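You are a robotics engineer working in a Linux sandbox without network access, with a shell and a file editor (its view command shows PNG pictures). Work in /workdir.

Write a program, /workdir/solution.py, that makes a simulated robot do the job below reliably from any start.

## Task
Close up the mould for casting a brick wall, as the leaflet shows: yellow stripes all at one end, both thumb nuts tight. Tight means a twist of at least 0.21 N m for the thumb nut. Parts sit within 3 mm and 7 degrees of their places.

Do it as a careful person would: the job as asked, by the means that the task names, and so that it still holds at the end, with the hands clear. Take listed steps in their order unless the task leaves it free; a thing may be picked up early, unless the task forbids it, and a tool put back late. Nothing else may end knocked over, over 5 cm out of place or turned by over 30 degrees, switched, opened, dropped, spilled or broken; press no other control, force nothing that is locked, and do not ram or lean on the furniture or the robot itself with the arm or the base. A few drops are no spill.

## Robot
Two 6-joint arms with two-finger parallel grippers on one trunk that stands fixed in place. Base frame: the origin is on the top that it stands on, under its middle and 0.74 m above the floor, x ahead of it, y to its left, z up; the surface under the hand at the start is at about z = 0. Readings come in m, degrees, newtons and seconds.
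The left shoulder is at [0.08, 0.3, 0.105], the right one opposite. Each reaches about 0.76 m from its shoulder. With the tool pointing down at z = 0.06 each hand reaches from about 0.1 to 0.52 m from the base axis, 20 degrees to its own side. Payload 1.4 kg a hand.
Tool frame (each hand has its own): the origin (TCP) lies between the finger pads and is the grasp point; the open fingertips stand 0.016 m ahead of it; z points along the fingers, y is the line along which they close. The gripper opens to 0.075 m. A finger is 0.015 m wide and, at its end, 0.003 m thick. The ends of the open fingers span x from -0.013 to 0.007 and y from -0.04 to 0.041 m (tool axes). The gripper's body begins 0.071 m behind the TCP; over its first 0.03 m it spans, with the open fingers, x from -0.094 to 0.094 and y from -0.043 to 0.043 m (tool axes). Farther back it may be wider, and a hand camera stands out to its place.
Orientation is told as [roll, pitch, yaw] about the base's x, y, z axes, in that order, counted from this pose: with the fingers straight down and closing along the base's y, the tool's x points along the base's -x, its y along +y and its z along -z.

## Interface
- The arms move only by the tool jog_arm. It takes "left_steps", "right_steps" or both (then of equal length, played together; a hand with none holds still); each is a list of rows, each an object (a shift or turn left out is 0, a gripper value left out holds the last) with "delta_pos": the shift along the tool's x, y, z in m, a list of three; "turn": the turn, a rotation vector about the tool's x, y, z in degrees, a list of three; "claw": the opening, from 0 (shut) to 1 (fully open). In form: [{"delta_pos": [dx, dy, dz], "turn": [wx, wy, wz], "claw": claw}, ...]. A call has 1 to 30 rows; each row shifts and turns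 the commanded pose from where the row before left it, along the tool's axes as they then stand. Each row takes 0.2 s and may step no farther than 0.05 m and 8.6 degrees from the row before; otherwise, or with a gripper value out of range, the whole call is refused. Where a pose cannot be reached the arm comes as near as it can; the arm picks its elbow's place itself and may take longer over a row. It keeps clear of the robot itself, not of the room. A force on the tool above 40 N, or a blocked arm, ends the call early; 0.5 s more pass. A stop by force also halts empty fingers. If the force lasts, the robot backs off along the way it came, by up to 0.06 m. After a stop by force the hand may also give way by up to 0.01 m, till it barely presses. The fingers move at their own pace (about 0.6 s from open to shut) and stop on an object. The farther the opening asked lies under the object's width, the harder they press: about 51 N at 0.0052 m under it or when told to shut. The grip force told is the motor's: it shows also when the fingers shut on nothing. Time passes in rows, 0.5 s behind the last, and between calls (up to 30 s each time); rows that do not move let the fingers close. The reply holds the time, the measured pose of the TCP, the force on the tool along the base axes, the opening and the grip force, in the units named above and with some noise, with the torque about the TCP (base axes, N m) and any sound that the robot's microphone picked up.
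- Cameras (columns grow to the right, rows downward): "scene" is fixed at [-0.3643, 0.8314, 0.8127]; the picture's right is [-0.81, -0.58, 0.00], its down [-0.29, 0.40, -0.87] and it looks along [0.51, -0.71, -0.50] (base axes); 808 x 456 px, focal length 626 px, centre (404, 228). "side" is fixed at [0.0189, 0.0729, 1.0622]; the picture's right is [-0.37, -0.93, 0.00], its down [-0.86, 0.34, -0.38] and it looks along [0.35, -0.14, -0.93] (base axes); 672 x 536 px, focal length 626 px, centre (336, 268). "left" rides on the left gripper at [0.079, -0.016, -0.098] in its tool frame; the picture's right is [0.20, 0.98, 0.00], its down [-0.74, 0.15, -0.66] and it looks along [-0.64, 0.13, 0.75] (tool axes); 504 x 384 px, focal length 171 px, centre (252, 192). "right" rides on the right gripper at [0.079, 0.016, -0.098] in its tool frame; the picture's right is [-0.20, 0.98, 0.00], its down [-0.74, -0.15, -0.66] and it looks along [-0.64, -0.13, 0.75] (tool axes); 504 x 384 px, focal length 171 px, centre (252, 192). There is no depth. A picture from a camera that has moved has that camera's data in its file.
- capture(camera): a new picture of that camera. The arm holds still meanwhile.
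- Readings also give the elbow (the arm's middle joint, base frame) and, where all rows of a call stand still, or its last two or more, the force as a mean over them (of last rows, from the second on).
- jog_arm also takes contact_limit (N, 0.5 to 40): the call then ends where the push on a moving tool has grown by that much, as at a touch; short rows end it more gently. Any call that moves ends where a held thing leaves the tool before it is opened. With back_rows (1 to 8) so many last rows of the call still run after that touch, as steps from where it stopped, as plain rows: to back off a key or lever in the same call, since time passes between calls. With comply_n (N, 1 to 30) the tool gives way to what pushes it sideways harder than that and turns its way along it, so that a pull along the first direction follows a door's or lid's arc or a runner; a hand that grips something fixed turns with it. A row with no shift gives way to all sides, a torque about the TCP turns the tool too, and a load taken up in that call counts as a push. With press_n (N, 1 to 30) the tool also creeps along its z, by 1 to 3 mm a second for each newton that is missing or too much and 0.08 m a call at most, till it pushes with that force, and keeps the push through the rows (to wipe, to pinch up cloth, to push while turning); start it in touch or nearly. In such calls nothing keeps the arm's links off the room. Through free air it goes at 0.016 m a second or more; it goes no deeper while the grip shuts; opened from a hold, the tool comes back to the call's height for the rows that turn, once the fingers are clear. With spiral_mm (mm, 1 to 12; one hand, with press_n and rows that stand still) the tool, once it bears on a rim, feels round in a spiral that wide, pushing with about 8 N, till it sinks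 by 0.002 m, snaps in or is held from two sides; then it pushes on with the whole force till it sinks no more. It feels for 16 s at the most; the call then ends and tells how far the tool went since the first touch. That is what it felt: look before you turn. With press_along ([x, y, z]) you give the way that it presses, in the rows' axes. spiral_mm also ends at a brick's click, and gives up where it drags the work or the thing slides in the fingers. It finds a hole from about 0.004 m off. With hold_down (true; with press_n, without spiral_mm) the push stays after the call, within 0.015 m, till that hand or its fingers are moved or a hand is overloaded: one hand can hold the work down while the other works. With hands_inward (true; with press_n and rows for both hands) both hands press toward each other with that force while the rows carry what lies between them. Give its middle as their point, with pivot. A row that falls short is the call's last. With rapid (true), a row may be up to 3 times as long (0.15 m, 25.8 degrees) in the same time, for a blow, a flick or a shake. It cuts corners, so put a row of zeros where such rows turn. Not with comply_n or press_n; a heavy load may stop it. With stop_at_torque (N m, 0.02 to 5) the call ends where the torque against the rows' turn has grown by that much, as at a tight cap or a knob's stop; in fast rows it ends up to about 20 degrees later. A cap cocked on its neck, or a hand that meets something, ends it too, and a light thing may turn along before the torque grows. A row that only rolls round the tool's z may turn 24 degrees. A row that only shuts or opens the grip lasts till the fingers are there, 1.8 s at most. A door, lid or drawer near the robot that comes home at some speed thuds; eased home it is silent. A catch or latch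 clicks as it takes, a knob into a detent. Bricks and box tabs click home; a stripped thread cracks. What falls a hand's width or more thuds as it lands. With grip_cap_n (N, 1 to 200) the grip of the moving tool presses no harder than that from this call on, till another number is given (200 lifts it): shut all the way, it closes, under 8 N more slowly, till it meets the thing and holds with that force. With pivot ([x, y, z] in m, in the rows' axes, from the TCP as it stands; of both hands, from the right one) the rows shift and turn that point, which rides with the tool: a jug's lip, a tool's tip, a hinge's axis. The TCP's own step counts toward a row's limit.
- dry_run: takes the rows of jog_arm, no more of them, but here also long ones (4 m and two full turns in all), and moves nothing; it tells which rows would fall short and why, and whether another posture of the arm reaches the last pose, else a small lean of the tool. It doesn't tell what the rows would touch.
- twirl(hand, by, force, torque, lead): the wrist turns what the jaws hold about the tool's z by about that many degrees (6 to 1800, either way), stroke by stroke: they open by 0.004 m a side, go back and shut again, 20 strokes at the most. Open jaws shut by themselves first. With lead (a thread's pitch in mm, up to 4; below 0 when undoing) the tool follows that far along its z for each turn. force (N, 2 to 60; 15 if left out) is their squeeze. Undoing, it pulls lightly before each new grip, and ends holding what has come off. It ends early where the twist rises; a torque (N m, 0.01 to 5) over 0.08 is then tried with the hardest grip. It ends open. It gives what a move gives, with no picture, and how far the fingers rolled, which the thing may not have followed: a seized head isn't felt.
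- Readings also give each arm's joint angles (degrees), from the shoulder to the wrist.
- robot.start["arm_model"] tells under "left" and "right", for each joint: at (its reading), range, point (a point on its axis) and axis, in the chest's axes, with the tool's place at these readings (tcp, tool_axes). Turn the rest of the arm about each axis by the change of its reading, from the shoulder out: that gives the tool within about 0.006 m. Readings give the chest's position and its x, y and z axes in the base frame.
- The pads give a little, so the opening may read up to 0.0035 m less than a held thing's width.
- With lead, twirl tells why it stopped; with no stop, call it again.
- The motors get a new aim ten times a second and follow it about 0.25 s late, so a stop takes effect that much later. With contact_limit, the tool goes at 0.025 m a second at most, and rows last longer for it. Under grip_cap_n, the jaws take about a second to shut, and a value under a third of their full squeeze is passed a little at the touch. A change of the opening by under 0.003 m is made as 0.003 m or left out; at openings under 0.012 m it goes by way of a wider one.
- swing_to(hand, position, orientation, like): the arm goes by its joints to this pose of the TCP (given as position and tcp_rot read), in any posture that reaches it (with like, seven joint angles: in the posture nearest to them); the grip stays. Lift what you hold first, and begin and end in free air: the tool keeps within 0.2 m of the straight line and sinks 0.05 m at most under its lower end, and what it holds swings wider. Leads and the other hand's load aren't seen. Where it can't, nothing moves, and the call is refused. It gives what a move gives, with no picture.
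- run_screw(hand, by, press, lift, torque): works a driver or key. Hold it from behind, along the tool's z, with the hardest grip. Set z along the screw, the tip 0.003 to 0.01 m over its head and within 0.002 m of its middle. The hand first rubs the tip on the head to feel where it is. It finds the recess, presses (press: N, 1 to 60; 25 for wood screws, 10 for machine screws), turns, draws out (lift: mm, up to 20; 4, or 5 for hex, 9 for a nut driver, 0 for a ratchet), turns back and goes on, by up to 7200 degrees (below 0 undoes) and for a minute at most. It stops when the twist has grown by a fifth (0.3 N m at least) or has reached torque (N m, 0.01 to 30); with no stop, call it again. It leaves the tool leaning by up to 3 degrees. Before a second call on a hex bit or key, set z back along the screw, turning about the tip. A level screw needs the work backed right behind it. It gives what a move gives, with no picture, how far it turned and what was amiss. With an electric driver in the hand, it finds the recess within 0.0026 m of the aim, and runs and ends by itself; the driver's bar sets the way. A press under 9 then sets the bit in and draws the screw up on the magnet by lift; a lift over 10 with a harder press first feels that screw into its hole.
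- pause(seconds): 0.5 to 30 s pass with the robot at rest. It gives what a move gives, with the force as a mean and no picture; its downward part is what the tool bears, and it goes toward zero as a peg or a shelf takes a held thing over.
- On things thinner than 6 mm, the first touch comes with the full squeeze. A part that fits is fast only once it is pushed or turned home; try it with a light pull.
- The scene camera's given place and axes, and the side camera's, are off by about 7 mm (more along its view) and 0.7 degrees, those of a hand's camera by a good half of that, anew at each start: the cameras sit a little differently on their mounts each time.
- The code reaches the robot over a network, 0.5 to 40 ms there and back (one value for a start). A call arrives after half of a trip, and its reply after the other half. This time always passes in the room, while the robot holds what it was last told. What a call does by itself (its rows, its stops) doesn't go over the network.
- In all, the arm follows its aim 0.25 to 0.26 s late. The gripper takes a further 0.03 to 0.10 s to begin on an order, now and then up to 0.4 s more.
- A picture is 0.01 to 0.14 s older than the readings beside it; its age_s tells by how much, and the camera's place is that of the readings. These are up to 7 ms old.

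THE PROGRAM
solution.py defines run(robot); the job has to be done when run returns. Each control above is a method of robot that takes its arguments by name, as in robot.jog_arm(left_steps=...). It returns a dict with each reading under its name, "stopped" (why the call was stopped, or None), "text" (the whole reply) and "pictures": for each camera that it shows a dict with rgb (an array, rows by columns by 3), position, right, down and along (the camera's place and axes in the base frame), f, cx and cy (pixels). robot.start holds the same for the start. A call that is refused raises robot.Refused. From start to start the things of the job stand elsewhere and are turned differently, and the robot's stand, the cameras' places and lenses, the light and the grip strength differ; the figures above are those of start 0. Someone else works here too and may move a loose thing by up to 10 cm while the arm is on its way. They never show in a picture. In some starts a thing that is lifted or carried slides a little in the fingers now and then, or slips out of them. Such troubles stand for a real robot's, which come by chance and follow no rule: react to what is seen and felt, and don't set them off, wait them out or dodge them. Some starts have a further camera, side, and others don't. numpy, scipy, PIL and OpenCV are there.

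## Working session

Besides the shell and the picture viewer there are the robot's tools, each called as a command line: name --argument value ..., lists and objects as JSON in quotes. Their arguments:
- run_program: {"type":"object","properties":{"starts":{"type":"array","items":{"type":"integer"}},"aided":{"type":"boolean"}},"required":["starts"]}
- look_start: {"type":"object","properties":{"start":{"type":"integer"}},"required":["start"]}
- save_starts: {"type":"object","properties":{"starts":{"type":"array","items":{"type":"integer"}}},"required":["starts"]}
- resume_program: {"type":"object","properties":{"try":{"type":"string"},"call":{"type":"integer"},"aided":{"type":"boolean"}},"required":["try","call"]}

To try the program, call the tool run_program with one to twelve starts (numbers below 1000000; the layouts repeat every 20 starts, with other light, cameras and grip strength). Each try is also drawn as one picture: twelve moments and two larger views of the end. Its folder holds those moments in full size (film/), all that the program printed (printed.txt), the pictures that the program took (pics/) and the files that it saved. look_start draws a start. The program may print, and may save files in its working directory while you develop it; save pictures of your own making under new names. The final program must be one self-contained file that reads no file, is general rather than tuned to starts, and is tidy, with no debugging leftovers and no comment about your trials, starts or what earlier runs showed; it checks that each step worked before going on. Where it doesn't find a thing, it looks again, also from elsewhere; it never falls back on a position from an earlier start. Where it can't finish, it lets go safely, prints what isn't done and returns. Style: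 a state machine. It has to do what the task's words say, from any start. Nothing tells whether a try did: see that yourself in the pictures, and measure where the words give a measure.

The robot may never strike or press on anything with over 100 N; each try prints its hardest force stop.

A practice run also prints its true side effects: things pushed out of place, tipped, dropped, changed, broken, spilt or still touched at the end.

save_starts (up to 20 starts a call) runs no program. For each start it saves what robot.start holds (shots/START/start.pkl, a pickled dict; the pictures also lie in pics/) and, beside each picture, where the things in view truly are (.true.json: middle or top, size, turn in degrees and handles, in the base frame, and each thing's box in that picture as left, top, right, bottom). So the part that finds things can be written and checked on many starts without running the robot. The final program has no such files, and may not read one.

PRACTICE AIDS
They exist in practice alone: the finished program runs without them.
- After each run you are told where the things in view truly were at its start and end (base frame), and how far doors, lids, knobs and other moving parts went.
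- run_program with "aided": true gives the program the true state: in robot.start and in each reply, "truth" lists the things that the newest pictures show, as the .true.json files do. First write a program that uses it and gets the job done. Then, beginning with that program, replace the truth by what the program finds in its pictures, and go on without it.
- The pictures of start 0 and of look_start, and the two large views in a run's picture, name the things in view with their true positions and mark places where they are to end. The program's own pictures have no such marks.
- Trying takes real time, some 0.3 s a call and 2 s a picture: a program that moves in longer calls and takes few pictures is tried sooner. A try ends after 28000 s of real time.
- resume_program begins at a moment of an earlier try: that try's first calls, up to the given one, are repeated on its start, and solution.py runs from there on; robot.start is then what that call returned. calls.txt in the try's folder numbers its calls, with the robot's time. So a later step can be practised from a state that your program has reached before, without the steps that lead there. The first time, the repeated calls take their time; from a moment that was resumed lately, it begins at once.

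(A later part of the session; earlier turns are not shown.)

```bash
cd /workdir; cat > truth.py <<'E'
import json,glob
def start_truth(s):
    T={}
    for f in glob.glob(f'/workdir/shots/{s%20}/pics/*.true.json'):
        for t in json.load(open(f))['things']:
            T[(t['name'],tuple(t['centre']))]=t
    return list(T.values())
E
python3 - <<'E'
import json,glob,cv2,numpy as np,os,pickle
from truth import *
col={'mould clamp base':(150,150,150),'lower mould half':(150,120,230),'window core':(0,0,0),'door core':(0,160,0),'round vent core':(0,120,255),'upper mould half':(230,140,60),'plywood clamp plate':(80,170,220),'pressure collar':(40,40,40),'pouring cup':(0,0,220),'air riser':(200,200,0),'thumb nut':(0,190,220)}
tiles=[]
for s in range(20):
    im=np.full((300,480,3),255,np.uint8)
    P=lambda x,y:(int(round((0.42-y)*400)),int(round((0.65-x)*400)))
    for y in(.3,-.3):
        cv2.circle(im,P(.06,y),12,(0,0,0),2)
        cv2.circle(im,P(.06,y),int(.48*400),(220,220,220),1)
        cv2.circle(im,P(.06,y),int(.15*400),(220,220,220),1)
    for t in start_truth(s):
        a=np.radians(t['yaw']);c=np.array(t['centre'][:2]);u=np.array([np.cos(a),np.sin(a)]);v=np.array([-u[1],u[0]])
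        L,W=t['size'][:2]
        pts=np.array([P(*(c+i*u*L/2+j*v*W/2)) for i,j in((1,1),(1,-1),(-1,-1),(-1,1))])
        cv2.fillPoly(im,[pts],col.get(t['name'],(220,200,220)))
        if L>.14 and t['name'] in col: cv2.line(im,tuple(map(int,pts[2])),tuple(map(int,pts[3])),(0,255,255),3)
    cv2.putText(im,str(s),(5,20),0,.7,(0,0,0),2); cv2.rectangle(im,(0,0),(479,299),(0,0,0))
    tiles.append(im)
    st=pickle.load(open(f'shots/{s}/start.pkl','rb'))
    print(s,[(c,np.round(p['position'],2).tolist(),p['f'],p['rgb'].shape[:2]) for c,p in st['pictures'].items() if c in('scene','side')],[(p['f'],p['rgb'].shape[:2]) for c,p in st['pictures'].items() if c in('left','right')])
cv2.imwrite('v/lay.png',np.vstack([np.hstack(tiles[i:i+4]) for i in range(0,20,4)]))
ims=[cv2.resize(cv2.imread(f'shots/{s}/pics/000_right.png'),(400,305),interpolation=cv2.INTER_AREA) for s in range(20)]
cv2.imwrite('v/rights.png',np.vstack([np.hstack(ims[i:i+5]) for i in range(0,20,5)]))
E
```

```text
0 [('scene', [-0.36, 0.83, 0.81], 626.4, (456, 808)), ('side', [0.02, 0.07, 1.06], 626.3, (536, 672))] [(170.6, (384, 504)), (170.6, (384, 504))]
1 [('scene', [-0.18, 0.43, 0.82], 604.2, (456, 808)), ('side', [-0.52, 0.91, 0.49], 736.3, (536, 672))] [(170.6, (384, 504)), (170.6, (384, 504))]
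2 [('scene', [0.06, 0.54, 0.81], 481.0, (456, 808)), ('side', [-0.53, 1.21, 0.82], 736.3, (536, 672))] [(170.6, (384, 504)), (170.6, (384, 504))]
3 [('scene', [-0.02, 0.43, 0.95], 626.4, (456, 808)), ('side', [0.23, 0.79, 0.35], 736.3, (536, 672))] [(170.6, (384, 504)), (170.6, (384, 504))]
4 [('scene', [-0.03, 0.44, 0.84], 574.3, (456, 808)), ('side', [0.41, 1.13, 0.36], 736.3, (536, 672))] [(170.6, (384, 504)), (170.6, (384, 504))]
5 [('scene', [-0.04, 0.41, 0.99], 626.4, (456, 808)), ('side', [-0.11, -0.21, 1.14], 615.7, (536, 672))] [(170.6, (384, 504)), (170.6, (384, 504))]
6 [('scene', [-0.27, 0.43, 0.68], 626.4, (456, 808)), ('side', [0.4, 1.08, 0.52], 736.3, (536, 672))] [(170.6, (384, 504)), (170.6, (384, 504))]
7 [('scene', [-0.07, 0.41, 0.87], 604.7, (456, 808)), ('side', [0.35, 0.77, 0.47], 736.3, (536, 672))] [(170.6, (384, 504)), (170.6, (384, 504))]
8 [('scene', [-0.04, 0.4, 0.89], 574.5, (456, 808)), ('side', [-0.49, 0.88, 0.47], 736.3, (536, 672))] [(170.6, (384, 504)), (170.6, (384, 504))]
9 [('scene', [-0.14, 0.33, 0.9], 620.4, (456, 808)), ('side', [0.13, 0.8, 0.35], 736.3, (536, 672))] [(170.6, (384, 504)), (170.6, (384, 504))]
10 [('scene', [-0.14, 0.33, 0.88], 621.8, (456, 808)), ('side', [0.3, 0.8, 0.32], 736.3, (536, 672))] [(170.6, (384, 504)), (170.6, (384, 504))]
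11 [('scene', [0.01, 0.41, 0.84], 626.4, (456, 808)), ('side', [0.21, 0.76, 0.33], 736.3, (536, 672))] [(170.6, (384, 504)), (170.6, (384, 504))]
12 [('scene', [0.56, 0.43, 0.89], 547.5, (456, 808)), ('side', [0.08, 0.13, 1.06], 611.9, (536, 672))] [(170.6, (384, 504)), (170.6, (384, 504))]
13 [('scene', [-0.09, -0.15, 1.13], 518.6, (456, 808)), ('side', [0.37, 0.75, 0.49], 736.3, (536, 672))] [(170.6, (384, 504)), (170.6, (384, 504))]
14 [('scene', [-0.16, 0.51, 0.91], 626.4, (456, 808)), ('side', [-0.9, 1.18, 0.71], 736.3, (536, 672))] [(170.6, (384, 504)), (170.6, (384, 504))]
15 [('scene', [-0.25, 0.49, 0.74], 626.4, (456, 808)), ('side', [0.3, 0.8, 0.37], 736.3, (536, 672))] [(170.6, (384, 504)), (170.6, (384, 504))]
16 [('scene', [-0.07, 0.51, 0.82], 619.1, (456, 808)), ('side', [-0.27, 1.02, 0.56], 736.3, (536, 672))] [(170.6, (384, 504)), (170.6, (384, 504))]
17 [('scene', [-0.05, 0.33, 0.85], 560.9, (456, 808)), ('side', [-0.23, 0.98, 0.4], 736.3, (536, 672))] [(170.6, (384, 504)), (170.6, (384, 504))]
18 [('scene', [-0.21, 0.46, 0.74], 624.6, (456, 808)), ('side', [0.18, 0.82, 0.34], 736.3, (536, 672))] [(170.6, (384, 504)), (170.6, (384, 504))]
19 [('scene', [0.39, 0.58, 0.76], 626.4, (456, 808)), ('side', [-0.45, 0.85, 0.5], 736.3, (536, 672))] [(170.6, (384, 504)), (170.6, (384, 504))]
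```

View /workdir/v/lay.png

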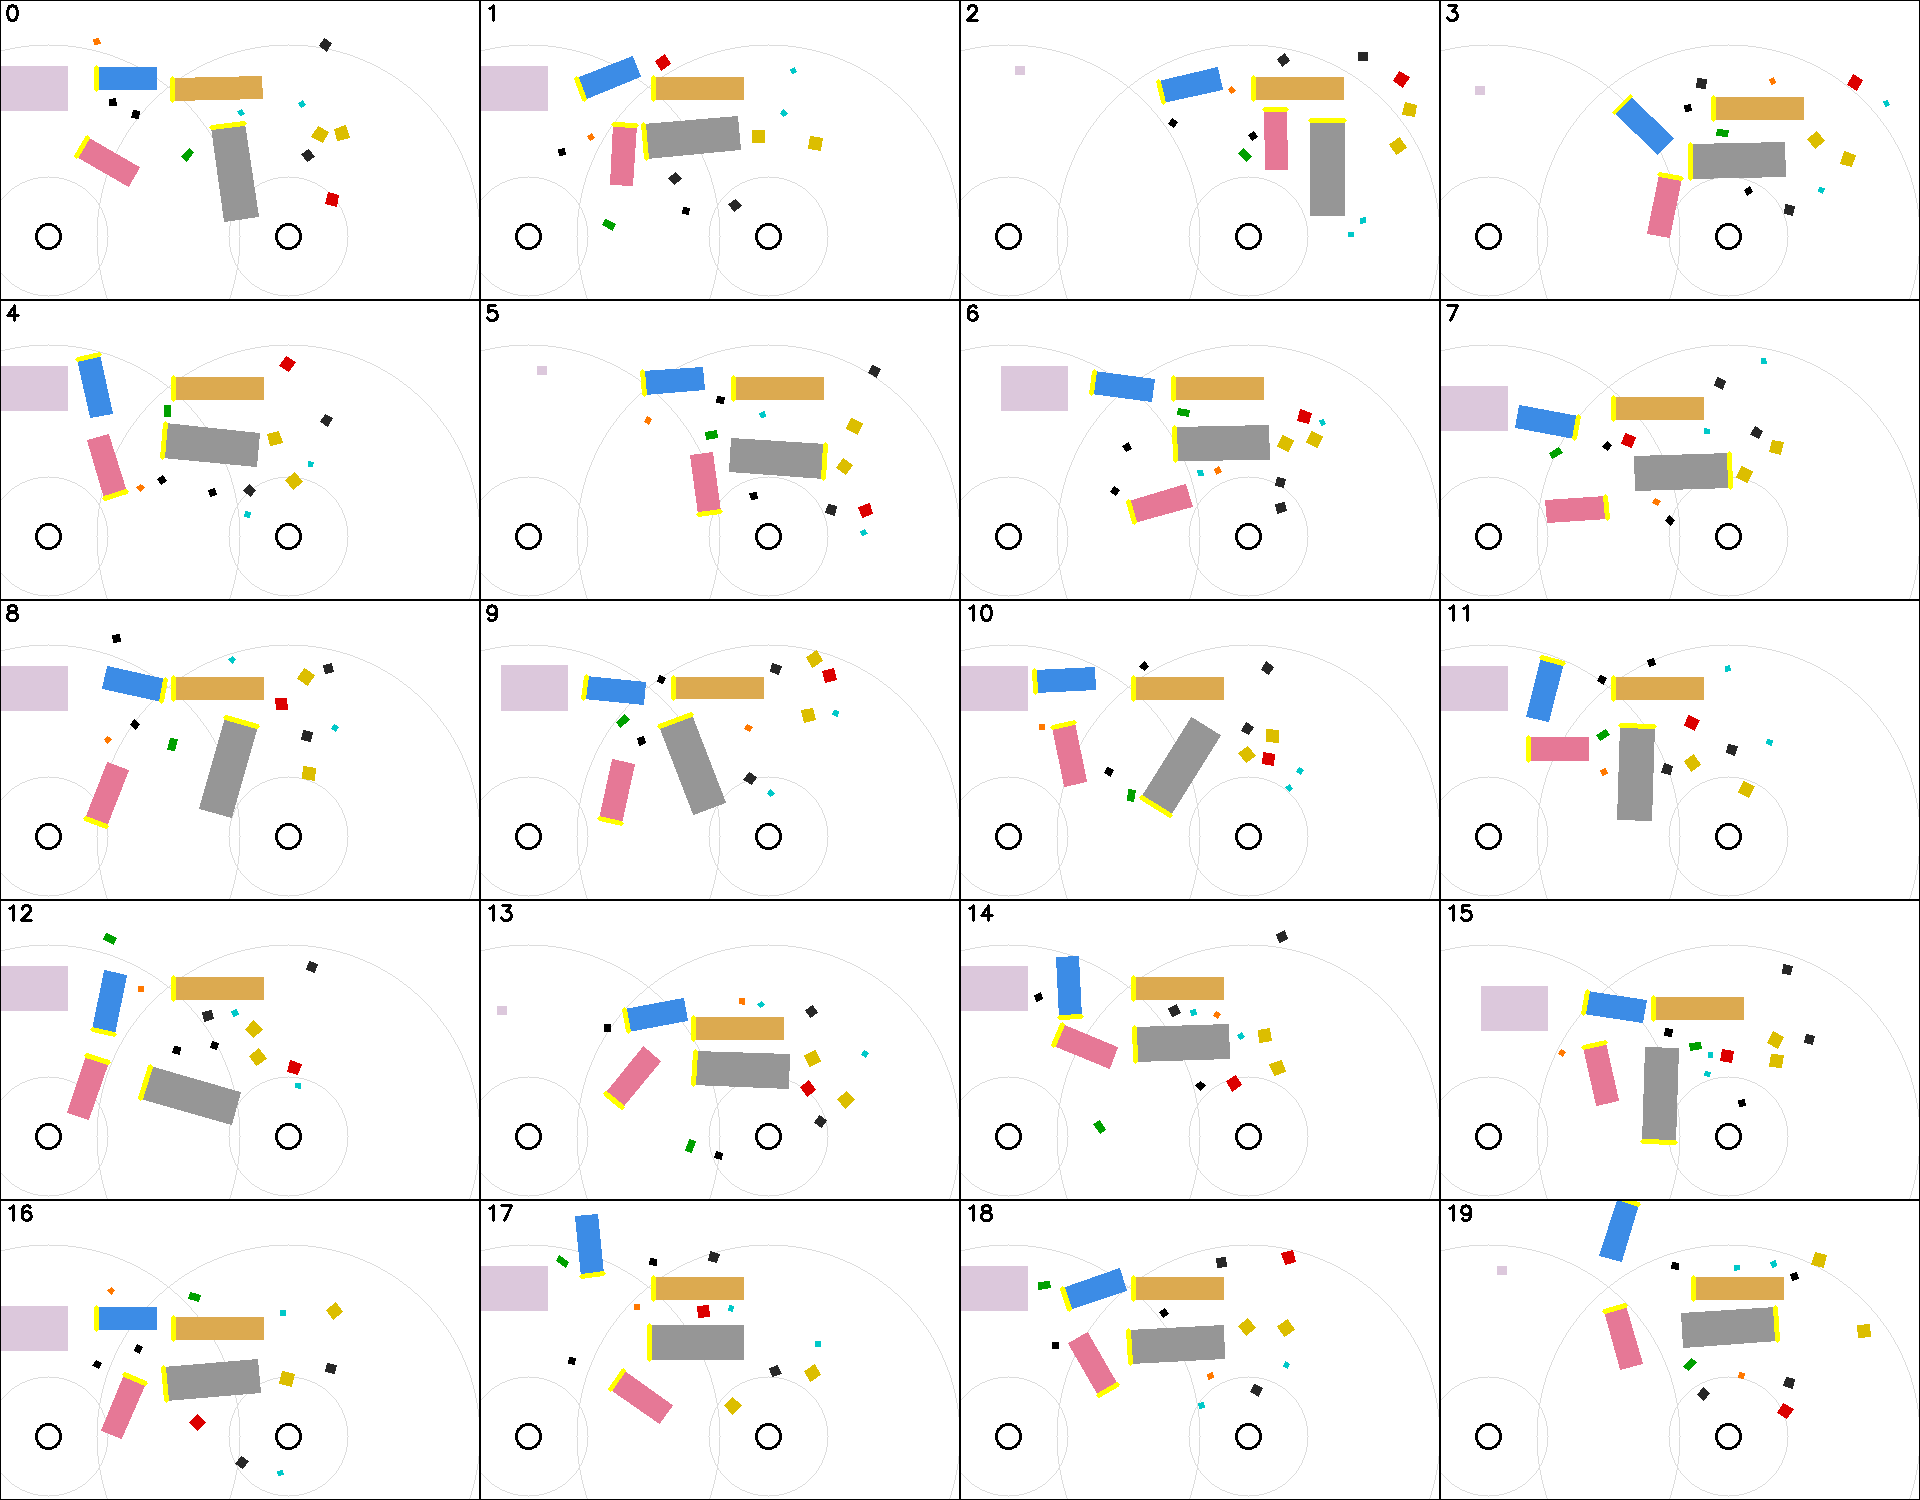

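View /workdir/v/rights.png

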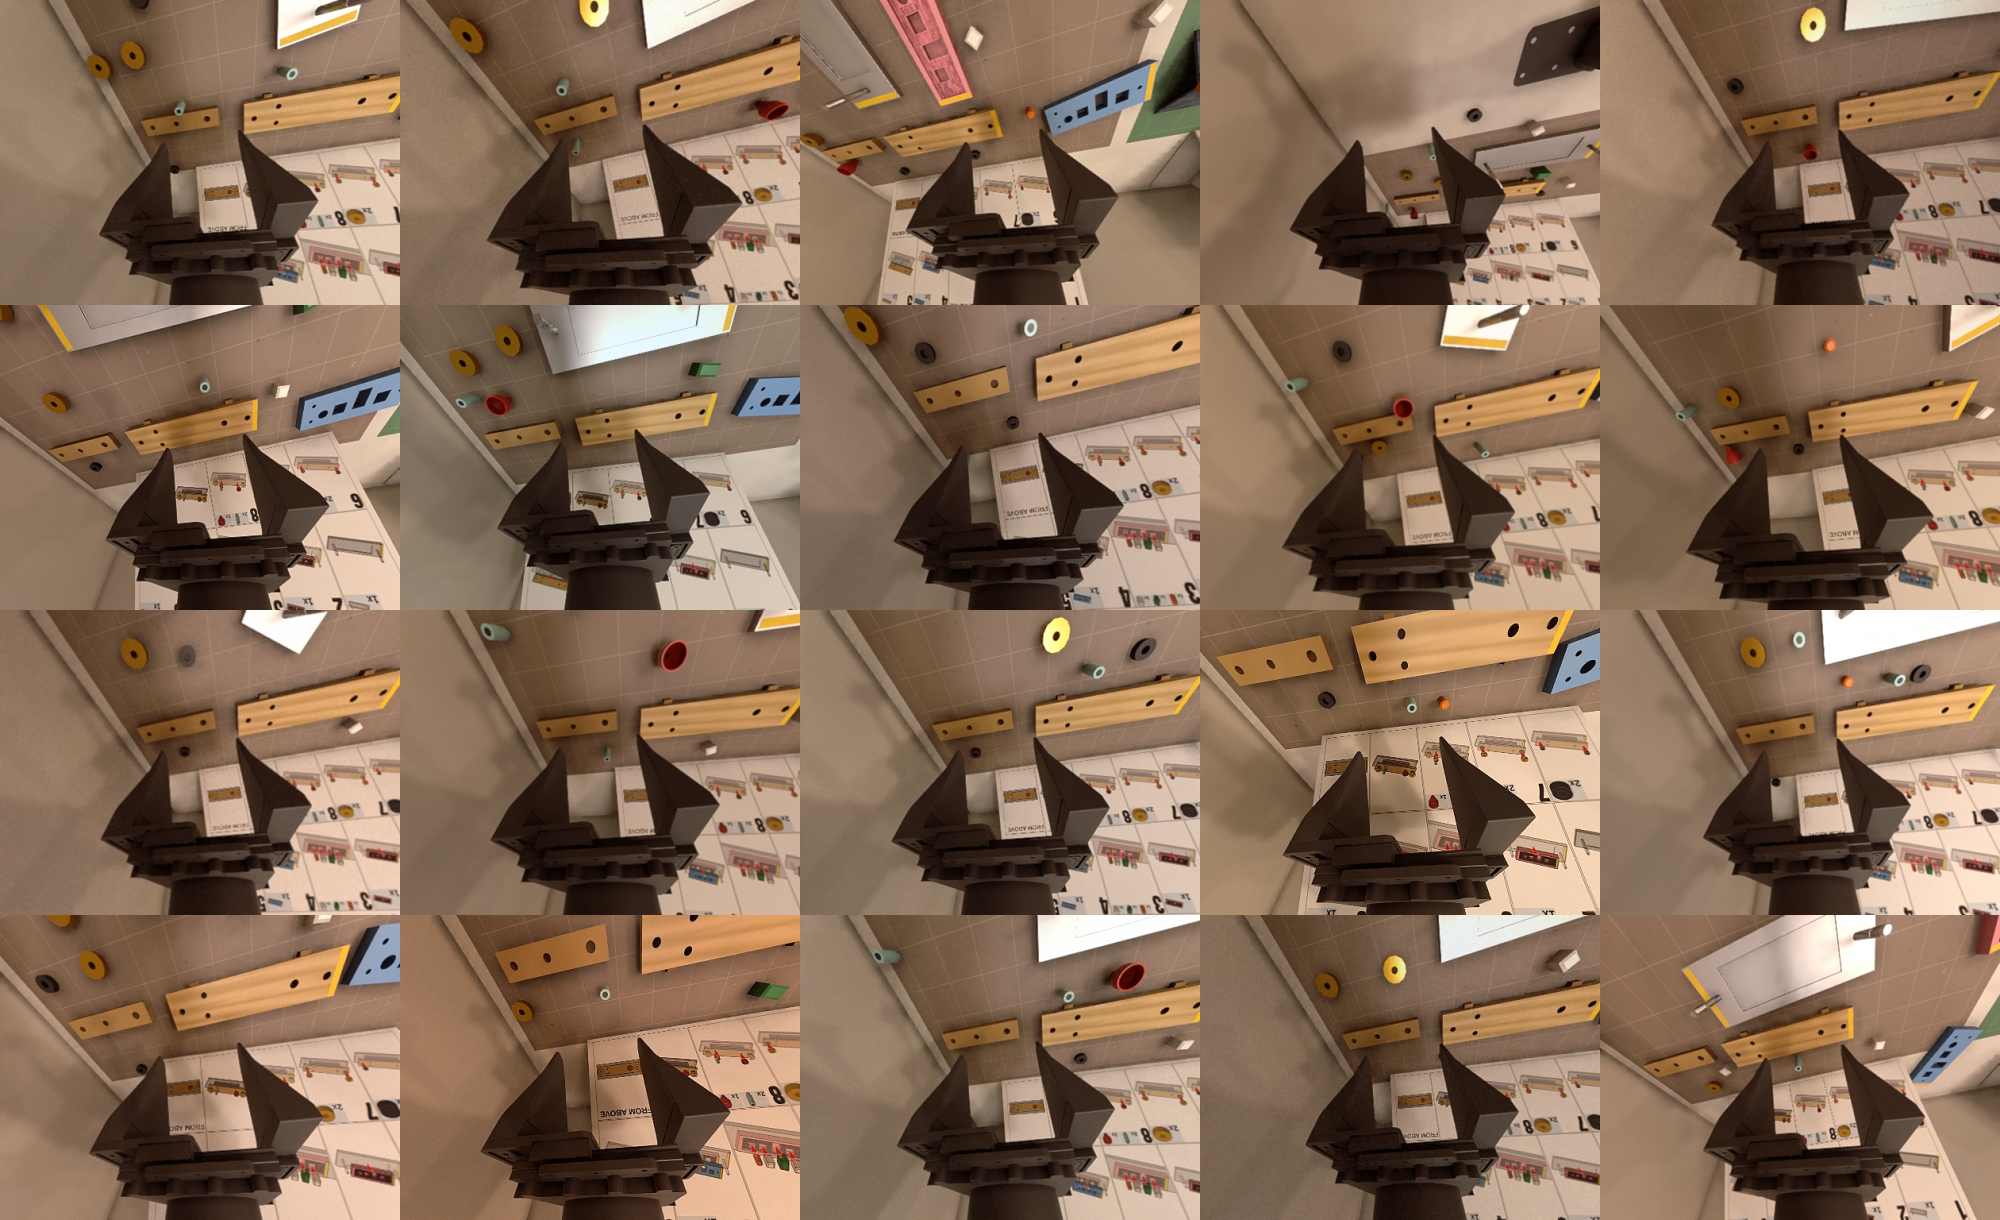

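```bash
cd /workdir; python3 - <<'E'
import pickle,numpy as np
from scipy.spatial.transform import Rotation as Rot
np.set_printoptions(precision=4,suppress=True,linewidth=200)
R0=np.diag([-1.,1,-1])
for s in range(20):
    st=pickle.load(open(f'shots/{s}/start.pkl','rb'))
    for h in('left','right'):
        m=st['arm_model'][h]; P=np.array(m['point']);A=np.array(m['axis']);T=np.array(m['tool_axes']);tcp=np.array(m['tcp'])
        R=Rot.from_euler('xyz',st[h+'_tcp_rot'],degrees=True).as_matrix()@R0
        p=st['pictures'][h]
        W=P[6]+A[6]*((P[5]-P[6])@A[6])
        if h=='right' or s<3: print(s,h,'L',np.array([np.linalg.norm(P[3]-P[1]),np.linalg.norm(P[4]-P[3]),np.linalg.norm(W-P[4])]),'W',T@(W-tcp),'cam',R.T@(p['position']-st[h+'_position']),R.T@p['along'],R.T@p['right'],'dR %.4f'%np.abs(R-T.T).max(),np.array(st[h+'_position']))
E
```

```text
0 left L [0.264  0.2523 0.074 ] W [-0.044  -0.0001 -0.1663] cam [ 0.0786 -0.0151 -0.0973] [-0.6424  0.133   0.7548] [0.2029 0.9793 0.0002] dR 0.0006 [0.398  0.2978 0.1311]
0 right L [0.2641 0.2523 0.074 ] W [-0.044  -0.0001 -0.1663] cam [ 0.0784  0.0163 -0.098 ] [-0.6418 -0.1341  0.755 ] [-0.2025  0.9793  0.0018] dR 0.0004 [ 0.3999 -0.298   0.1305]
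1 left L [0.264  0.2522 0.074 ] W [-0.044  -0.     -0.1662] cam [ 0.0773 -0.0159 -0.0972] [-0.6436  0.1324  0.7538] [0.2032 0.9791 0.0016] dR 0.0008 [0.3987 0.2979 0.127 ]
1 right L [0.2641 0.2522 0.074 ] W [-0.044   0.0001 -0.1663] cam [ 0.0786  0.0157 -0.0978] [-0.644  -0.133   0.7533] [-0.2015  0.9795  0.0007] dR 0.0006 [ 0.3972 -0.2988  0.1298]
2 left L [0.2641 0.2522 0.074 ] W [-0.044   0.0001 -0.1663] cam [ 0.0773 -0.0166 -0.0971] [-0.6442  0.1331  0.7532] [0.2027 0.9793 0.0003] dR 0.0008 [0.3988 0.2978 0.1225]
2 right L [0.2641 0.2522 0.074 ] W [-0.044   0.     -0.1663] cam [ 0.0787  0.0156 -0.0982] [-0.6448 -0.1337  0.7526] [-0.2036  0.9791 -0.0005] dR 0.0007 [ 0.3987 -0.2981  0.1306]
3 right L [0.264  0.2522 0.074 ] W [-0.044  -0.     -0.1663] cam [ 0.0787  0.0168 -0.0979] [-0.6437 -0.1334  0.7536] [-0.2028  0.9793 -0.    ] dR 0.0008 [ 0.0701 -0.5704  0.1257]
4 right L [0.264  0.2522 0.0739] W [-0.044  -0.     -0.1663] cam [ 0.0764  0.0158 -0.0955] [-0.6433 -0.1332  0.7539] [-0.2025  0.9793  0.0001] dR 0.0005 [ 0.3989 -0.2978  0.1309]
5 right L [0.264  0.2522 0.074 ] W [-0.044   0.0001 -0.1663] cam [ 0.079   0.0169 -0.0981] [-0.6438 -0.1332  0.7534] [-0.2033  0.9791 -0.0006] dR 0.0007 [ 0.3982 -0.298   0.1308]
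6 right L [0.2641 0.2522 0.0739] W [-0.044  -0.0001 -0.1663] cam [ 0.0786  0.0166 -0.0979] [-0.6429 -0.1331  0.7543] [-0.2029  0.9792 -0.0002] dR 0.0007 [ 0.3997 -0.2977  0.131 ]
7 right L [0.264  0.2523 0.074 ] W [-0.044   0.     -0.1663] cam [ 0.0782  0.016  -0.0981] [-0.6421 -0.1336  0.7549] [-0.2049  0.9788 -0.001 ] dR 0.0004 [ 0.3976 -0.2981  0.1313]
8 right L [0.2641 0.2523 0.0739] W [-0.044  -0.     -0.1663] cam [ 0.0781  0.0166 -0.0982] [-0.6429 -0.135   0.7541] [-0.2032  0.9792  0.0022] dR 0.0007 [ 0.4    -0.298   0.1303]
9 right L [0.264  0.2523 0.074 ] W [-0.044   0.     -0.1663] cam [ 0.079   0.0166 -0.0979] [-0.6417 -0.1339  0.7553] [-0.2027  0.9793  0.0013] dR 0.0006 [ 0.3996 -0.2983  0.1304]
10 right L [0.264  0.2522 0.074 ] W [-0.044  -0.     -0.1663] cam [ 0.0784  0.0158 -0.0981] [-0.6446 -0.1313  0.7532] [-0.2009  0.9797 -0.0011] dR 0.0008 [ 0.3971 -0.2977  0.131 ]
11 right L [0.2641 0.2522 0.074 ] W [-0.0439  0.     -0.1664] cam [ 0.0783  0.0156 -0.0981] [-0.6445 -0.1326  0.7531] [-0.2018  0.9794 -0.0003] dR 0.0006 [ 0.399  -0.2982  0.1307]
12 right L [0.2641 0.2522 0.074 ] W [-0.044  -0.0001 -0.1662] cam [ 0.0792  0.016  -0.0979] [-0.6429 -0.1323  0.7543] [-0.2011  0.9796  0.0005] dR 0.0006 [ 0.398  -0.2978  0.1309]
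13 right L [0.264  0.2522 0.074 ] W [-0.044   0.     -0.1663] cam [ 0.0781  0.0163 -0.0981] [-0.6435 -0.1335  0.7538] [-0.2031  0.9792  0.0002] dR 0.0006 [ 0.3985 -0.2983  0.1308]
14 right L [0.264  0.2522 0.074 ] W [-0.044   0.     -0.1664] cam [ 0.079   0.0166 -0.0982] [-0.6434 -0.133   0.7538] [-0.2027  0.9793 -0.0003] dR 0.0003 [ 0.3992 -0.2977  0.1306]
15 right L [0.2641 0.2522 0.074 ] W [-0.0441 -0.     -0.1663] cam [ 0.0784  0.0164 -0.0976] [-0.6438 -0.1337  0.7534] [-0.2043  0.979  -0.0007] dR 0.0008 [ 0.4002 -0.2979  0.1305]
16 right L [0.2641 0.2522 0.074 ] W [-0.0439  0.     -0.1663] cam [ 0.0793  0.0161 -0.0982] [-0.6431 -0.1323  0.7542] [-0.2017  0.9794 -0.0003] dR 0.0008 [ 0.3995 -0.298   0.1307]
17 right L [0.2641 0.2523 0.074 ] W [-0.044   0.     -0.1663] cam [ 0.0786  0.0164 -0.0979] [-0.6427 -0.1338  0.7543] [-0.2031  0.9792  0.0005] dR 0.0003 [ 0.3996 -0.2977  0.1304]
18 right L [0.264  0.2522 0.074 ] W [-0.0441 -0.     -0.1663] cam [ 0.0787  0.0163 -0.0979] [-0.6423 -0.1349  0.7545] [-0.2032  0.9791  0.0021] dR 0.0007 [ 0.3986 -0.298   0.1309]
19 right L [0.264  0.2522 0.0739] W [-0.0439  0.     -0.1663] cam [ 0.0786  0.0165 -0.0979] [-0.6429 -0.1333  0.7542] [-0.2027  0.9793  0.0002] dR 0.0007 [ 0.3985 -0.2983  0.131 ]
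```

```bash
mkdir -p /workdir/dev; cd /workdir; cat > dev/kin.py <<'E'
import numpy as np, pickle, time, os
from scipy.spatial.transform import Rotation as Rot
np.set_printoptions(precision=4, suppress=True, linewidth=200)
DOWN = np.diag([-1.0, 1.0, -1.0])
SIDE = {"left": 1.0, "right": -1.0}
def rotv(v): return Rot.from_rotvec(v).as_matrix()
def logr(R): return Rot.from_matrix(R).as_rotvec()
def rz(deg): return rotv([0, 0, np.radians(deg)])
def pose(R, p):
    T = np.eye(4); T[:3, :3] = R; T[:3, 3] = p; return T
def inv(T): return pose(T[:3, :3].T, -T[:3, :3].T @ T[:3, 3])
def read_pose(r, h):
    return pose(Rot.from_euler("xyz", r[h + "_tcp_rot"], degrees=True).as_matrix() @ DOWN, r[h + "_position"])
UPPER, FORE, WRIST = 0.2640, 0.2522, 0.0740
BEND = np.radians(1.6)
W_TOOL = np.array([-0.044, 0.0, -0.1663])
LIM = np.radians([[-148, 173], [-88, 118], [2, 175], [-88, 88], [2, 178], [-118, 118]])
def rx_(a): c, s = np.cos(a), np.sin(a); return np.array([[1, 0, 0], [0, c, -s], [0, s, c]])
def ry_(a): c, s = np.cos(a), np.sin(a); return np.array([[c, 0, s], [0, 1, 0], [-s, 0, c]])
def rz_(a): c, s = np.cos(a), np.sin(a); return np.array([[c, -s, 0], [s, c, 0], [0, 0, 1]])
FORE_OFF = np.radians(-13.76)
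def fk(h, q, chain=False):
    """q in the right arm's sign convention (left arm: joints 1, 5, 6 mirrored)"""
    R1 = rz_(q[0]); p1 = np.array([0.06, 0.3 * SIDE[h], 0.105]) + R1 @ [0.02, 0, 0]
    p2 = p1 + R1 @ ry_(q[1]) @ [0, 0, UPPER]
    p3 = p2 + R1 @ ry_(q[1] + q[2] + FORE_OFF) @ [0, 0, FORE]
    R4 = R1 @ ry_(q[1] + q[2] + q[3])
    w = p3 + R4 @ [0, 0, WRIST]
    R5 = R4 @ rx_(q[4] - np.pi / 2)
    R6 = R5 @ rz_(q[5])
    T = pose(R6, w - R6 @ W_TOOL)
    if chain:
        return T, np.array([[0.06, 0.3 * SIDE[h], 0.105], p1, p2, p3, w, w]), np.array([[0, 0, 1], R1[:, 1], R1[:, 1], R1[:, 1], R4[:, 0], R5[:, 2]])
    return T
def ik(h, T):
    R = T[:3, :3]; w = T[:3, 3] + R @ W_TOOL - [0.06, 0.3 * SIDE[h], 0.105]
    q1 = np.arctan2(w[1], w[0]); R1 = rz_(q1); L = R1.T @ R; z = L[:, 2]
    q5 = -np.arcsin(np.clip(z[1], -1, 1)); pitch = np.arctan2(z[0], z[2]) % (2 * np.pi)
    M = (ry_(pitch) @ rx_(q5)).T @ L; q6 = np.arctan2(M[1, 0], M[0, 0])
    r = np.hypot(w[0], w[1]) - 0.02 - WRIST * np.sin(pitch); u = w[2] - WRIST * np.cos(pitch)
    c = (r * r + u * u - UPPER ** 2 - FORE ** 2) / (2 * UPPER * FORE)
    if abs(c) > 1: return None
    e = np.arccos(c); q2 = np.arctan2(r, u) - np.arctan2(FORE * np.sin(e), UPPER + FORE * c)
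    q3 = e - FORE_OFF
    return np.array([q1, q2, q3, pitch - q2 - q3, q5 + np.pi / 2, q6])
def read_q(r, h):
    a = np.radians(np.array(r[h + "_joint angles"]))[[0, 1, 3, 4, 5, 6]]
    if h == "left": a = a * [-1, 1, 1, 1, -1, -1] + [0, 0, 0, 0, np.pi, 0]
    return a
def margin(q): return -1 if q is None else float(np.min(np.minimum(q - LIM[:, 0], LIM[:, 1] - q)))
E
python3 - <<'E'
import sys; sys.path.insert(0,'dev')
from kin import *
for s in (0,1,3,16,19):
    st=pickle.load(open(f'shots/{s}/start.pkl','rb'))
    for h in SIDE:
        T=read_pose(st,h); q=read_q(st,h)
        print(s,h,np.degrees(q),np.degrees(ik(h,T)-q),(fk(h,q)[:3,3]-T[:3,3])*1000)
E
```

```text
0 left [-0.2 24.8 72.9 82.2 90.2 -0.3] [-0.0316  0.0191 -0.0727  0.0524 -0.0006 -0.0316] [-0.0588  0.2095 -0.1966]
0 right [ 0.2 24.9 72.8 81.9 89.8  0.4] [-0.0099  0.0697 -0.1043  0.0332  0.0027 -0.0099] [-0.2813  0.0732 -0.0149]
1 left [-0.2 24.8 73.8 81.2 90.2 -0.4] [-0.0051 -0.0109 -0.0107  0.0202 -0.0014 -0.0051] [ 0.0483  0.0299 -0.1146]
1 right [ 0.2 25.3 72.6 82.7 89.8 -0.4] [-0.0356  0.0093 -0.0587  0.0509  0.0046 -0.0356] [-0.0113  0.2503 -0.1992]
3 left [-0.2 24.9 72.6 82.4 90.2 -0.4] [ 0.0101  0.005   0.0523  0.0413 -0.      0.0101] [ 0.365  -0.0684  0.1853]
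3 right [-78.6   0.7 103.8  75.4  90.2 -78.4] [ 0.041   0.04   -0.0683  0.0703  0.016  -0.0593] [-0.15    0.0572 -0.1405]
16 left [-0.3 24.9 72.4 82.8 90.1 -0.4] [ 0.0402  0.1239 -0.1813  0.1568  0.0013  0.0402] [-0.0739 -0.2637 -0.0875]
16 right [ 0.2 24.9 72.7 82.  89.9  0.4] [ 0.0335  0.0789 -0.0465  0.0668  0.0023  0.0335] [ 0.0729 -0.2172  0.2215]
19 left [-0.2 24.6 75.5 79.5 90.3 -0.4] [-0.0029  0.0859 -0.0977  0.1103 -0.0016  0.0971] [ 0.0573 -0.0622  0.0403]
19 right [ 0.3 24.9 72.7 82.3 90.1  0.3] [-0.0017  0.0437 -0.0297 -0.0134  0.0005 -0.0017] [-0.187   0.0116  0.1454]
```

```bash
cd /workdir; cat > dev/exp_base.py <<'E'
LOG=[]
class A:
    def __init__(s, robot, h):
        s.robot=robot; s.h=h; s.r=robot.start; s.cmd=read_pose(s.r,h)
    def T(s): return read_pose(s.r,s.h)
    def log(s,kind,**k):
        r={a:b for a,b in s.r.items() if a!='arm_model'}
        if kind!='cap': 
            k['haspics']=list((r.get('pictures') or {}).keys()); r.pop('pictures',None)
        LOG.append(dict(kind=kind,h=s.h,cmd=s.cmd.copy(),r=r,**k))
    def rows(s,poses,claw=None):
        out=[];c=s.cmd
        for P in poses:
            D=inv(c)@P
            row={"delta_pos":D[:3,3].tolist(),"turn":np.degrees(logr(D[:3,:3])).tolist()}
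            if claw is not None: row["claw"]=claw
            out.append(row); c=P
        return out
    def play(s,poses,claw=None,**k):
        for i in range(0,len(poses),30):
            t=time.time()
            s.r=s.robot.jog_arm(**{s.h+'_steps':s.rows(poses[i:i+30],claw)},**k)
            s.cmd=poses[i:i+30][-1]; s.log('jog',k=k,real=time.time()-t)
            if s.r['stopped']: print('STOP',s.r['stopped']); break
        return s.r
    def line(s,T,step=0.03,ang=6):
        D=inv(s.cmd)@T; w=logr(D[:3,:3])
        n=max(1,int(np.ceil(max(np.linalg.norm(D[:3,3])/step,np.degrees(np.linalg.norm(w))/ang))))
        return [s.cmd@pose(rotv(w*i/n),D[:3,3]*i/n) for i in range(1,n+1)]
    def joint(s,T):
        q0=ik(s.h,s.cmd); q1=ik(s.h,T)
        assert margin(q1)>0,(T,q1)
        n=1
        while True:
            P=[fk(s.h,q0+(q1-q0)*i/n) for i in range(n+1)]
            if all(np.linalg.norm((inv(a)@b)[:3,3])<0.035 and np.linalg.norm(logr((inv(a)@b)[:3,:3]))<np.radians(8) for a,b in zip(P,P[1:])): return P[1:]
            n+=1
    def cap(s,cam=None,**k):
        t=time.time()
        s.r=s.robot.capture(camera=cam or s.h); s.log('cap',real=time.time()-t,**k); return s.r
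def down(x,y,z,yaw=0,pitch=0,roll=0):
    return pose(rz(yaw)@ry_(np.radians(pitch))@rx_(np.radians(roll))@DOWN,[x,y,z])
def save():
    pickle.dump(LOG,open('log.pkl','wb'))
E
cat > dev/e1.py <<'E'
def run(robot):
    print(os.getcwd(), os.path.exists('/workdir/dev'), [m for m in dir(robot) if not m.startswith('_')])
    a=A(robot,'right')
    try:
        for i in range(3):
            r=a.play([a.cmd]); print(r['right_position'])
        print(r['text']); print(r.keys(), r['pictures'].keys())
        views=[(0.36,-0.30,0.12,0,0),(0.36,-0.20,0.12,0,0),(0.36,-0.10,0.12,20,0),(0.33,-0.0,0.11,40,0),(0.28,-0.13,0.12,0,0),(0.22,-0.15,0.13,60,0),(0.22,-0.15,0.13,120,0),(0.3,-0.15,0.13,-45,0),(0.3,-0.3,0.13,-90,0),
          (0.3,-0.35,0.06,0,0),(0.25,-0.38,0.06,-30,0),(0.18,-0.42,0.08,-60,0),(0.3,-0.3,0.12,0,0),(0.3,-0.2,0.25,0,-20),(0.4,-0.2,0.22,0,-35),(0.42,-0.3,0.2,0,-35),(0.3,-0.1,0.25,30,-20),(0.28,-0.05,0.12,40,0),(0.28,-0.03,0.06,40,0),(0.28,0.0,0.12,60,0),(0.26,0.08,0.08,60,0),(0.28,0.0,0.12,60,0)]
        for v in views:
            T=down(*v)
            if margin(ik('right',T))<0.01: print('skip',v); continue
            r=a.play(a.joint(T)); 
            print(v,(a.T()[:3,3]-T[:3,3])*1000,np.degrees(ik('right',a.T())-ik('right',T)),r['right_force'],r['time_s'])
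            r=a.cap()
            print('     ',(a.T()[:3,3]-T[:3,3])*1000,r['time_s'])
        print(r['text'])
    finally: save()
E
cat dev/kin.py dev/exp_base.py dev/e1.py > solution.py
```

```text
(no output)
```

run_program --starts '[0]' --aided true

```text
start 0: the program crashed; ended at 3 s after 5 calls; force stops 0; side effects: none; picture: runs/003_start0/film.png
truly, at the start (base frame, m): mould clamp base middle [0.221, -0.166, 0.04], turned -172.0 degrees; lower mould half middle [0.247, 0.151, 0.009], turned -120.0 degrees; window core middle [0.396, 0.139, 0.013], turned -176.0 degrees; door core middle [0.264, -0.048, 0.013], turned -133.0 degrees; window core middle [0.365, 0.082, 0.013], turned -101.0 degrees; round vent core middle [0.547, 0.179, 0.013], turned 13.0 degrees; upper mould half middle [0.455, 0.105, 0.008], turned -90.0 degrees; plywood clamp plate middle [0.43, -0.122, 0.015], turned -89.0 degrees; pressure collar middle [0.263, -0.349, 0.005], turned -142.0 degrees; pressure collar middle [0.539, -0.392, 0.005], turned 144.0 degrees; pouring cup middle [0.152, -0.409, 0.018], turned -14.0 degrees; air riser middle [0.37, -0.181, 0.019], turned 123.0 degrees; air riser middle [0.391, -0.333, 0.019], turned 36.0 degrees; thumb nut middle [0.315, -0.379, 0.008], turned -31.0 degrees; thumb nut middle [0.318, -0.433, 0.008], turned -73.0 degrees; slate roof middle [0.43, 0.335, 0.026], turned -90.0 degrees
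truly, at the end (base frame, m): mould clamp base middle [0.221, -0.166, 0.04], turned -172.0 degrees; lower mould half middle [0.247, 0.151, 0.009], turned -120.0 degrees; window core middle [0.396, 0.139, 0.013], turned -176.0 degrees; door core middle [0.264, -0.048, 0.013], turned -133.0 degrees; window core middle [0.365, 0.082, 0.013], turned -101.0 degrees; round vent core middle [0.547, 0.179, 0.013], turned 13.0 degrees; upper mould half middle [0.455, 0.105, 0.008], turned -90.0 degrees; plywood clamp plate middle [0.43, -0.122, 0.015], turned -89.0 degrees; pressure collar middle [0.263, -0.349, 0.005], turned -142.0 degrees; pressure collar middle [0.539, -0.392, 0.005], turned 144.0 degrees; pouring cup middle [0.152, -0.409, 0.018], turned -14.0 degrees; air riser middle [0.37, -0.181, 0.019], turned 123.0 degrees; air riser middle [0.391, -0.333, 0.019], turned 36.0 degrees; thumb nut middle [0.315, -0.379, 0.008], turned -31.0 degrees; thumb nut middle [0.318, -0.433, 0.008], turned -73.0 degrees; slate roof middle [0.43, 0.335, 0.026], turned -90.0 degrees
/workdir/runs/003_start0 True ['Refused', 'start']
[0.4, -0.298, 0.1305]
[0.4, -0.298, 0.1305]
[0.4, -0.298, 0.1305]
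time_s: 2.2
left_position: [0.398, 0.2977, 0.1311]
left_tcp_rot: [-0.2, -0.1, 0.1]
left_force: [-0.6, 0.4, -0.7]
left_mean force: [0.1, -0.1, 0.09]
left_wrist_torque: [0.01, 0.0, 0.0]
left_grip_width: 0.075
left_gripper_force: 0.1
left_joint angles: [0.2, 24.8, 0.0, 72.9, 82.2, 89.8, 0.3]
left_elbow: [0.1908, 0.2991, 0.3451]
right_position: [0.4, -0.298, 0.1305]
right_tcp_rot: [0.2, -0.4, -0.2]
right_force: [0.6, -0.4, -1.0]
right_mean force: [-0.1, -0.25, 0.01]
right_wrist_torque: [0.01, -0.03, 0.01]
right_grip_width: 0.075
right_gripper_force: 0.1
right_joint angles: [0.2, 24.9, 0.0, 72.8, 81.9, 89.8, 0.4]
right_elbow: [0.1911, -0.2998, 0.3439]
right joints allow a turn about the tool's z of: [120.0, -120.0]
chest position: [0.0002, 0.0, 0.105]
chest axes: [[1.0, 0.0, 0.0], [0.0, 1.0, 0.0], [0.0, 0.0, 1.0]]
dict_keys(['stopped', 'text', 'time_s', 'left_position', 'left_tcp_rot', 'left_force', 'left_mean force', 'left_wrist_torque', 'left_grip_width', 'left_gripper_force', 'left_joint angles', 'left_elbow', 'right_position', 'right_tcp_rot', 'right_force', 'right_mean force', 'right_wrist_torque', 'right_grip_width', 'right_gripper_force', 'right_joint angles', 'right_elbow', "right joints allow a turn about the tool's z of", 'chest position', 'chest axes', 'truth', 'pictures']) dict_keys([])
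(0.36, -0.3, 0.12, 0, 0) [0.  0.6 0.5] [ 0.0737  0.2847 -0.427   0.4423 -0.0014  0.2737] [1.9, -1.1, 0.7] 3.1
Traceback (most recent call last):
  File "solution.py", line 110, in run
    print('     ',(a.T()[:3,3]-T[:3,3])*1000,r['time_s'])
                   ~~~^^
  File "solution.py", line 55, in T
    def T(s): return read_pose(s.r,s.h)
                     ~~~~~~~~~^^^^^^^^^
  File "solution.py", line 13, in read_pose
    return pose(Rot.from_euler("xyz", r[h + "_tcp_rot"], degrees=True).as_matrix() @ DOWN, r[h + "_position"])
                                      ~^^^^^^^^^^^^^^^^
KeyError: 'right_tcp_rot'
```

```bash
cd /workdir; python3 - <<'E'
s=open('dev/exp_base.py').read()
s=s.replace("s.r=s.robot.capture(camera=cam or s.h); s.log('cap',real=time.time()-t,**k); return s.r","c=s.robot.capture(camera=cam or s.h); s.r={**s.r,**c}; s.log('cap',real=time.time()-t,keys=list(c),**k); return s.r")
open('dev/exp_base.py','w').write(s)
E
cat dev/kin.py dev/exp_base.py dev/e1.py > solution.py
```

```text
(no output)
```

run_program --starts '[0]' --aided true

```text
start 0: the program ran to its end; ended at 35 s after 43 calls; force stops 0; side effects: none; picture: runs/004_start0/film.png
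truly, at the start (base frame, m): mould clamp base middle [0.221, -0.166, 0.04], turned -172.0 degrees; lower mould half middle [0.247, 0.151, 0.009], turned -120.0 degrees; window core middle [0.396, 0.139, 0.013], turned -176.0 degrees; door core middle [0.264, -0.048, 0.013], turned -133.0 degrees; window core middle [0.365, 0.082, 0.013], turned -101.0 degrees; round vent core middle [0.547, 0.179, 0.013], turned 13.0 degrees; upper mould half middle [0.455, 0.105, 0.008], turned -90.0 degrees; plywood clamp plate middle [0.43, -0.122, 0.015], turned -89.0 degrees; pressure collar middle [0.263, -0.349, 0.005], turned -142.0 degrees; pressure collar middle [0.539, -0.392, 0.005], turned 144.0 degrees; pouring cup middle [0.152, -0.409, 0.018], turned -14.0 degrees; air riser middle [0.37, -0.181, 0.019], turned 123.0 degrees; air riser middle [0.391, -0.333, 0.019], turned 36.0 degrees; thumb nut middle [0.315, -0.379, 0.008], turned -31.0 degrees; thumb nut middle [0.318, -0.433, 0.008], turned -73.0 degrees; slate roof middle [0.43, 0.335, 0.026], turned -90.0 degrees
truly, at the end (base frame, m): mould clamp base middle [0.221, -0.166, 0.04], turned -172.0 degrees; lower mould half middle [0.247, 0.151, 0.009], turned -120.0 degrees; window core middle [0.396, 0.139, 0.013], turned -176.0 degrees; door core middle [0.264, -0.048, 0.013], turned -133.0 degrees; window core middle [0.365, 0.082, 0.013], turned -101.0 degrees; round vent core middle [0.547, 0.179, 0.013], turned 13.0 degrees; upper mould half middle [0.455, 0.105, 0.008], turned -90.0 degrees; plywood clamp plate middle [0.43, -0.122, 0.015], turned -89.0 degrees; pressure collar middle [0.263, -0.349, 0.005], turned -142.0 degrees; pressure collar middle [0.539, -0.392, 0.005], turned 144.0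 degrees; pouring cup middle [0.152, -0.409, 0.018], turned -14.0 degrees; air riser middle [0.37, -0.181, 0.019], turned 123.0 degrees; air riser middle [0.391, -0.333, 0.019], turned 36.0 degrees; thumb nut middle [0.315, -0.379, 0.008], turned -31.0 degrees; slate roof middle [0.43, 0.335, 0.026], turned -90.0 degrees; grooved timber post middle [0.31, 0.277, 0.041], turned -90.0 degrees
-0.024   0.1556] [0.1, 1.0, 1.0] 8.6
      [ 0.9  0.4 -0.6] 8.6
(0.22, -0.15, 0.13, 120, 0) [0.1 0.4 0.2] [-0.042   0.0781 -0.1289  0.0103 -0.0914  0.158 ] [0.8, -0.1, -0.5] 10.8
      [0.1 0.4 0.2] 10.8
(0.3, -0.15, 0.13, -45, 0) [-0.7 -0.1 -0.3] [ 0.1691 -0.3726  0.4234 -0.3466  0.2061 -0.1319] [-1.3, -0.9, -0.6] 15.5
      [-0.7 -0.1 -0.3] 15.5
(0.3, -0.3, 0.13, -90, 0) [-0.7  0.3  0.3] [ 0.2513 -0.1611  0.0229  0.0839  0.295  -0.0488] [1.4, -1.2, 0.6] 17.2
      [-0.7  0.3  0.3] 17.2
(0.3, -0.35, 0.06, 0, 0) [-0.2 -0.4  0.2] [-0.0412 -0.1498  0.1003 -0.0825  0.1805  0.3587] [-1.0, -0.3, 0.1] 20.2
      [-0.2 -0.4  0.2] 20.2
(0.25, -0.38, 0.06, -30, 0) [3.3 2.2 0.5] [ 0.1987  0.1839 -0.3165 -0.1672 -1.3821 -1.8001] [2.7, 5.5, 2.4] 21.5
      [3.3 2.2 0.5] 21.5
STOP stopped in row 3 (right hand): the arm was blocked (forearm on something outside); the commanded pose is now the measured one
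(0.18, -0.42, 0.08, -60, 0) [ 72.5  48.4 -14.3] [21.0156  7.5048 -2.8222 -6.0208 -7.5481 -9.3626] [1.4, 2.5, 0.5] 22.5
      [ 72.5  48.4 -14.3] 22.5
(0.3, -0.3, 0.12, 0, 0) [-6.6 85.   3.8] [19.0797 -3.6921  2.1347 -4.2639 -3.9372 -9.6822] [-0.7, -0.7, -0.8] 24.6
      [-6.6 85.   3.8] 24.6
(0.3, -0.2, 0.25, 0, -20) [-65.3  59.2   7.9] [ 18.3611 -10.6181   8.2447  -5.3828  -4.6228 -10.0013] [0.3, -0.6, 0.1] 26.2
      [-65.3  59.2   7.9] 26.2
(0.4, -0.2, 0.22, 0, -35) [-76.5 110.3  19.1] [19.9127 -9.1036  6.7721 -5.2236 -6.6692 -6.5985] [-1.5, -0.7, -0.6] 27.6
      [-76.5 110.3  19.1] 27.6
(0.42, -0.3, 0.2, 0, -35) [-29.1 134.1  16.4] [18.6279 -4.6971  3.1979 -3.808  -9.0293 -6.2361] [0.3, 0.8, 0.9] 28.7
      [-29.1 134.1  16.4] 28.7
(0.3, -0.1, 0.25, 30, -20) [-114.1   46.1   11.7] [ 23.6515 -13.3286  12.0795  -5.634   -0.7869  -6.0688] [0.0, -0.5, -1.0] 30.9
      [-114.1   46.1   11.7] 30.9
(0.28, -0.05, 0.12, 40, 0) [-127.4   41.7   12.9] [ 25.5209 -12.1909  12.2795  -6.444    2.4218  -3.9   ] [0.4, 1.2, -0.3] 32.4
      [-127.4   41.7   12.9] 32.4
(0.28, -0.03, 0.06, 40, 0) [-132.1   45.1   15.2] [ 25.392  -10.9666  11.0743  -6.292    2.5933  -4.2363] [-0.8, -2.0, 0.4] 33.3
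      [-132.1   45.1   15.2] 33.3
(0.28, 0.0, 0.12, 60, 0) [-151.7   35.2   14.4] [ 26.6439 -13.6167  16.1926  -8.28     3.1148  -2.6342] [0.4, -2.5, -0.9] 34.4
      [-151.7   35.2   14.4] 34.4
skip (0.26, 0.08, 0.08, 60, 0)
(0.28, 0.0, 0.12, 60, 0) [-151.9   35.4   14.5] [ 26.6728 -13.6736  16.2385  -8.3664   3.1035  -2.6039] [-1.3, -1.0, -0.9] 35.2
      [-151.9   35.4   14.5] 35.2
taken
```

```bash
cd /workdir; ls runs/004_start0 runs/004_start0/pics | head -30; cat runs/004_start0/calls.txt | head
```

```text
runs/004_start0:
calls.txt
film
film.png
log.pkl
pics
printed.txt
solution.py

runs/004_start0/pics:
000_left.json
000_left.png
000_right.json
000_right.png
000_scene.json
000_scene.png
000_side.json
000_side.png
005_right.json
005_right.png
007_right.json
007_right.png
010_right.json
010_right.png
012_right.json
012_right.png
014_right.json
014_right.png
017_right.json
017_right.png
1 0.8 s jog_arm
2 1.5 s jog_arm
3 2.2 s jog_arm
4 3.1 s jog_arm
5 3.1 s capture
6 4.2 s jog_arm
7 4.2 s capture
8 5.4 s jog_arm
9 5.4 s capture
10 6.5 s jog_arm
```

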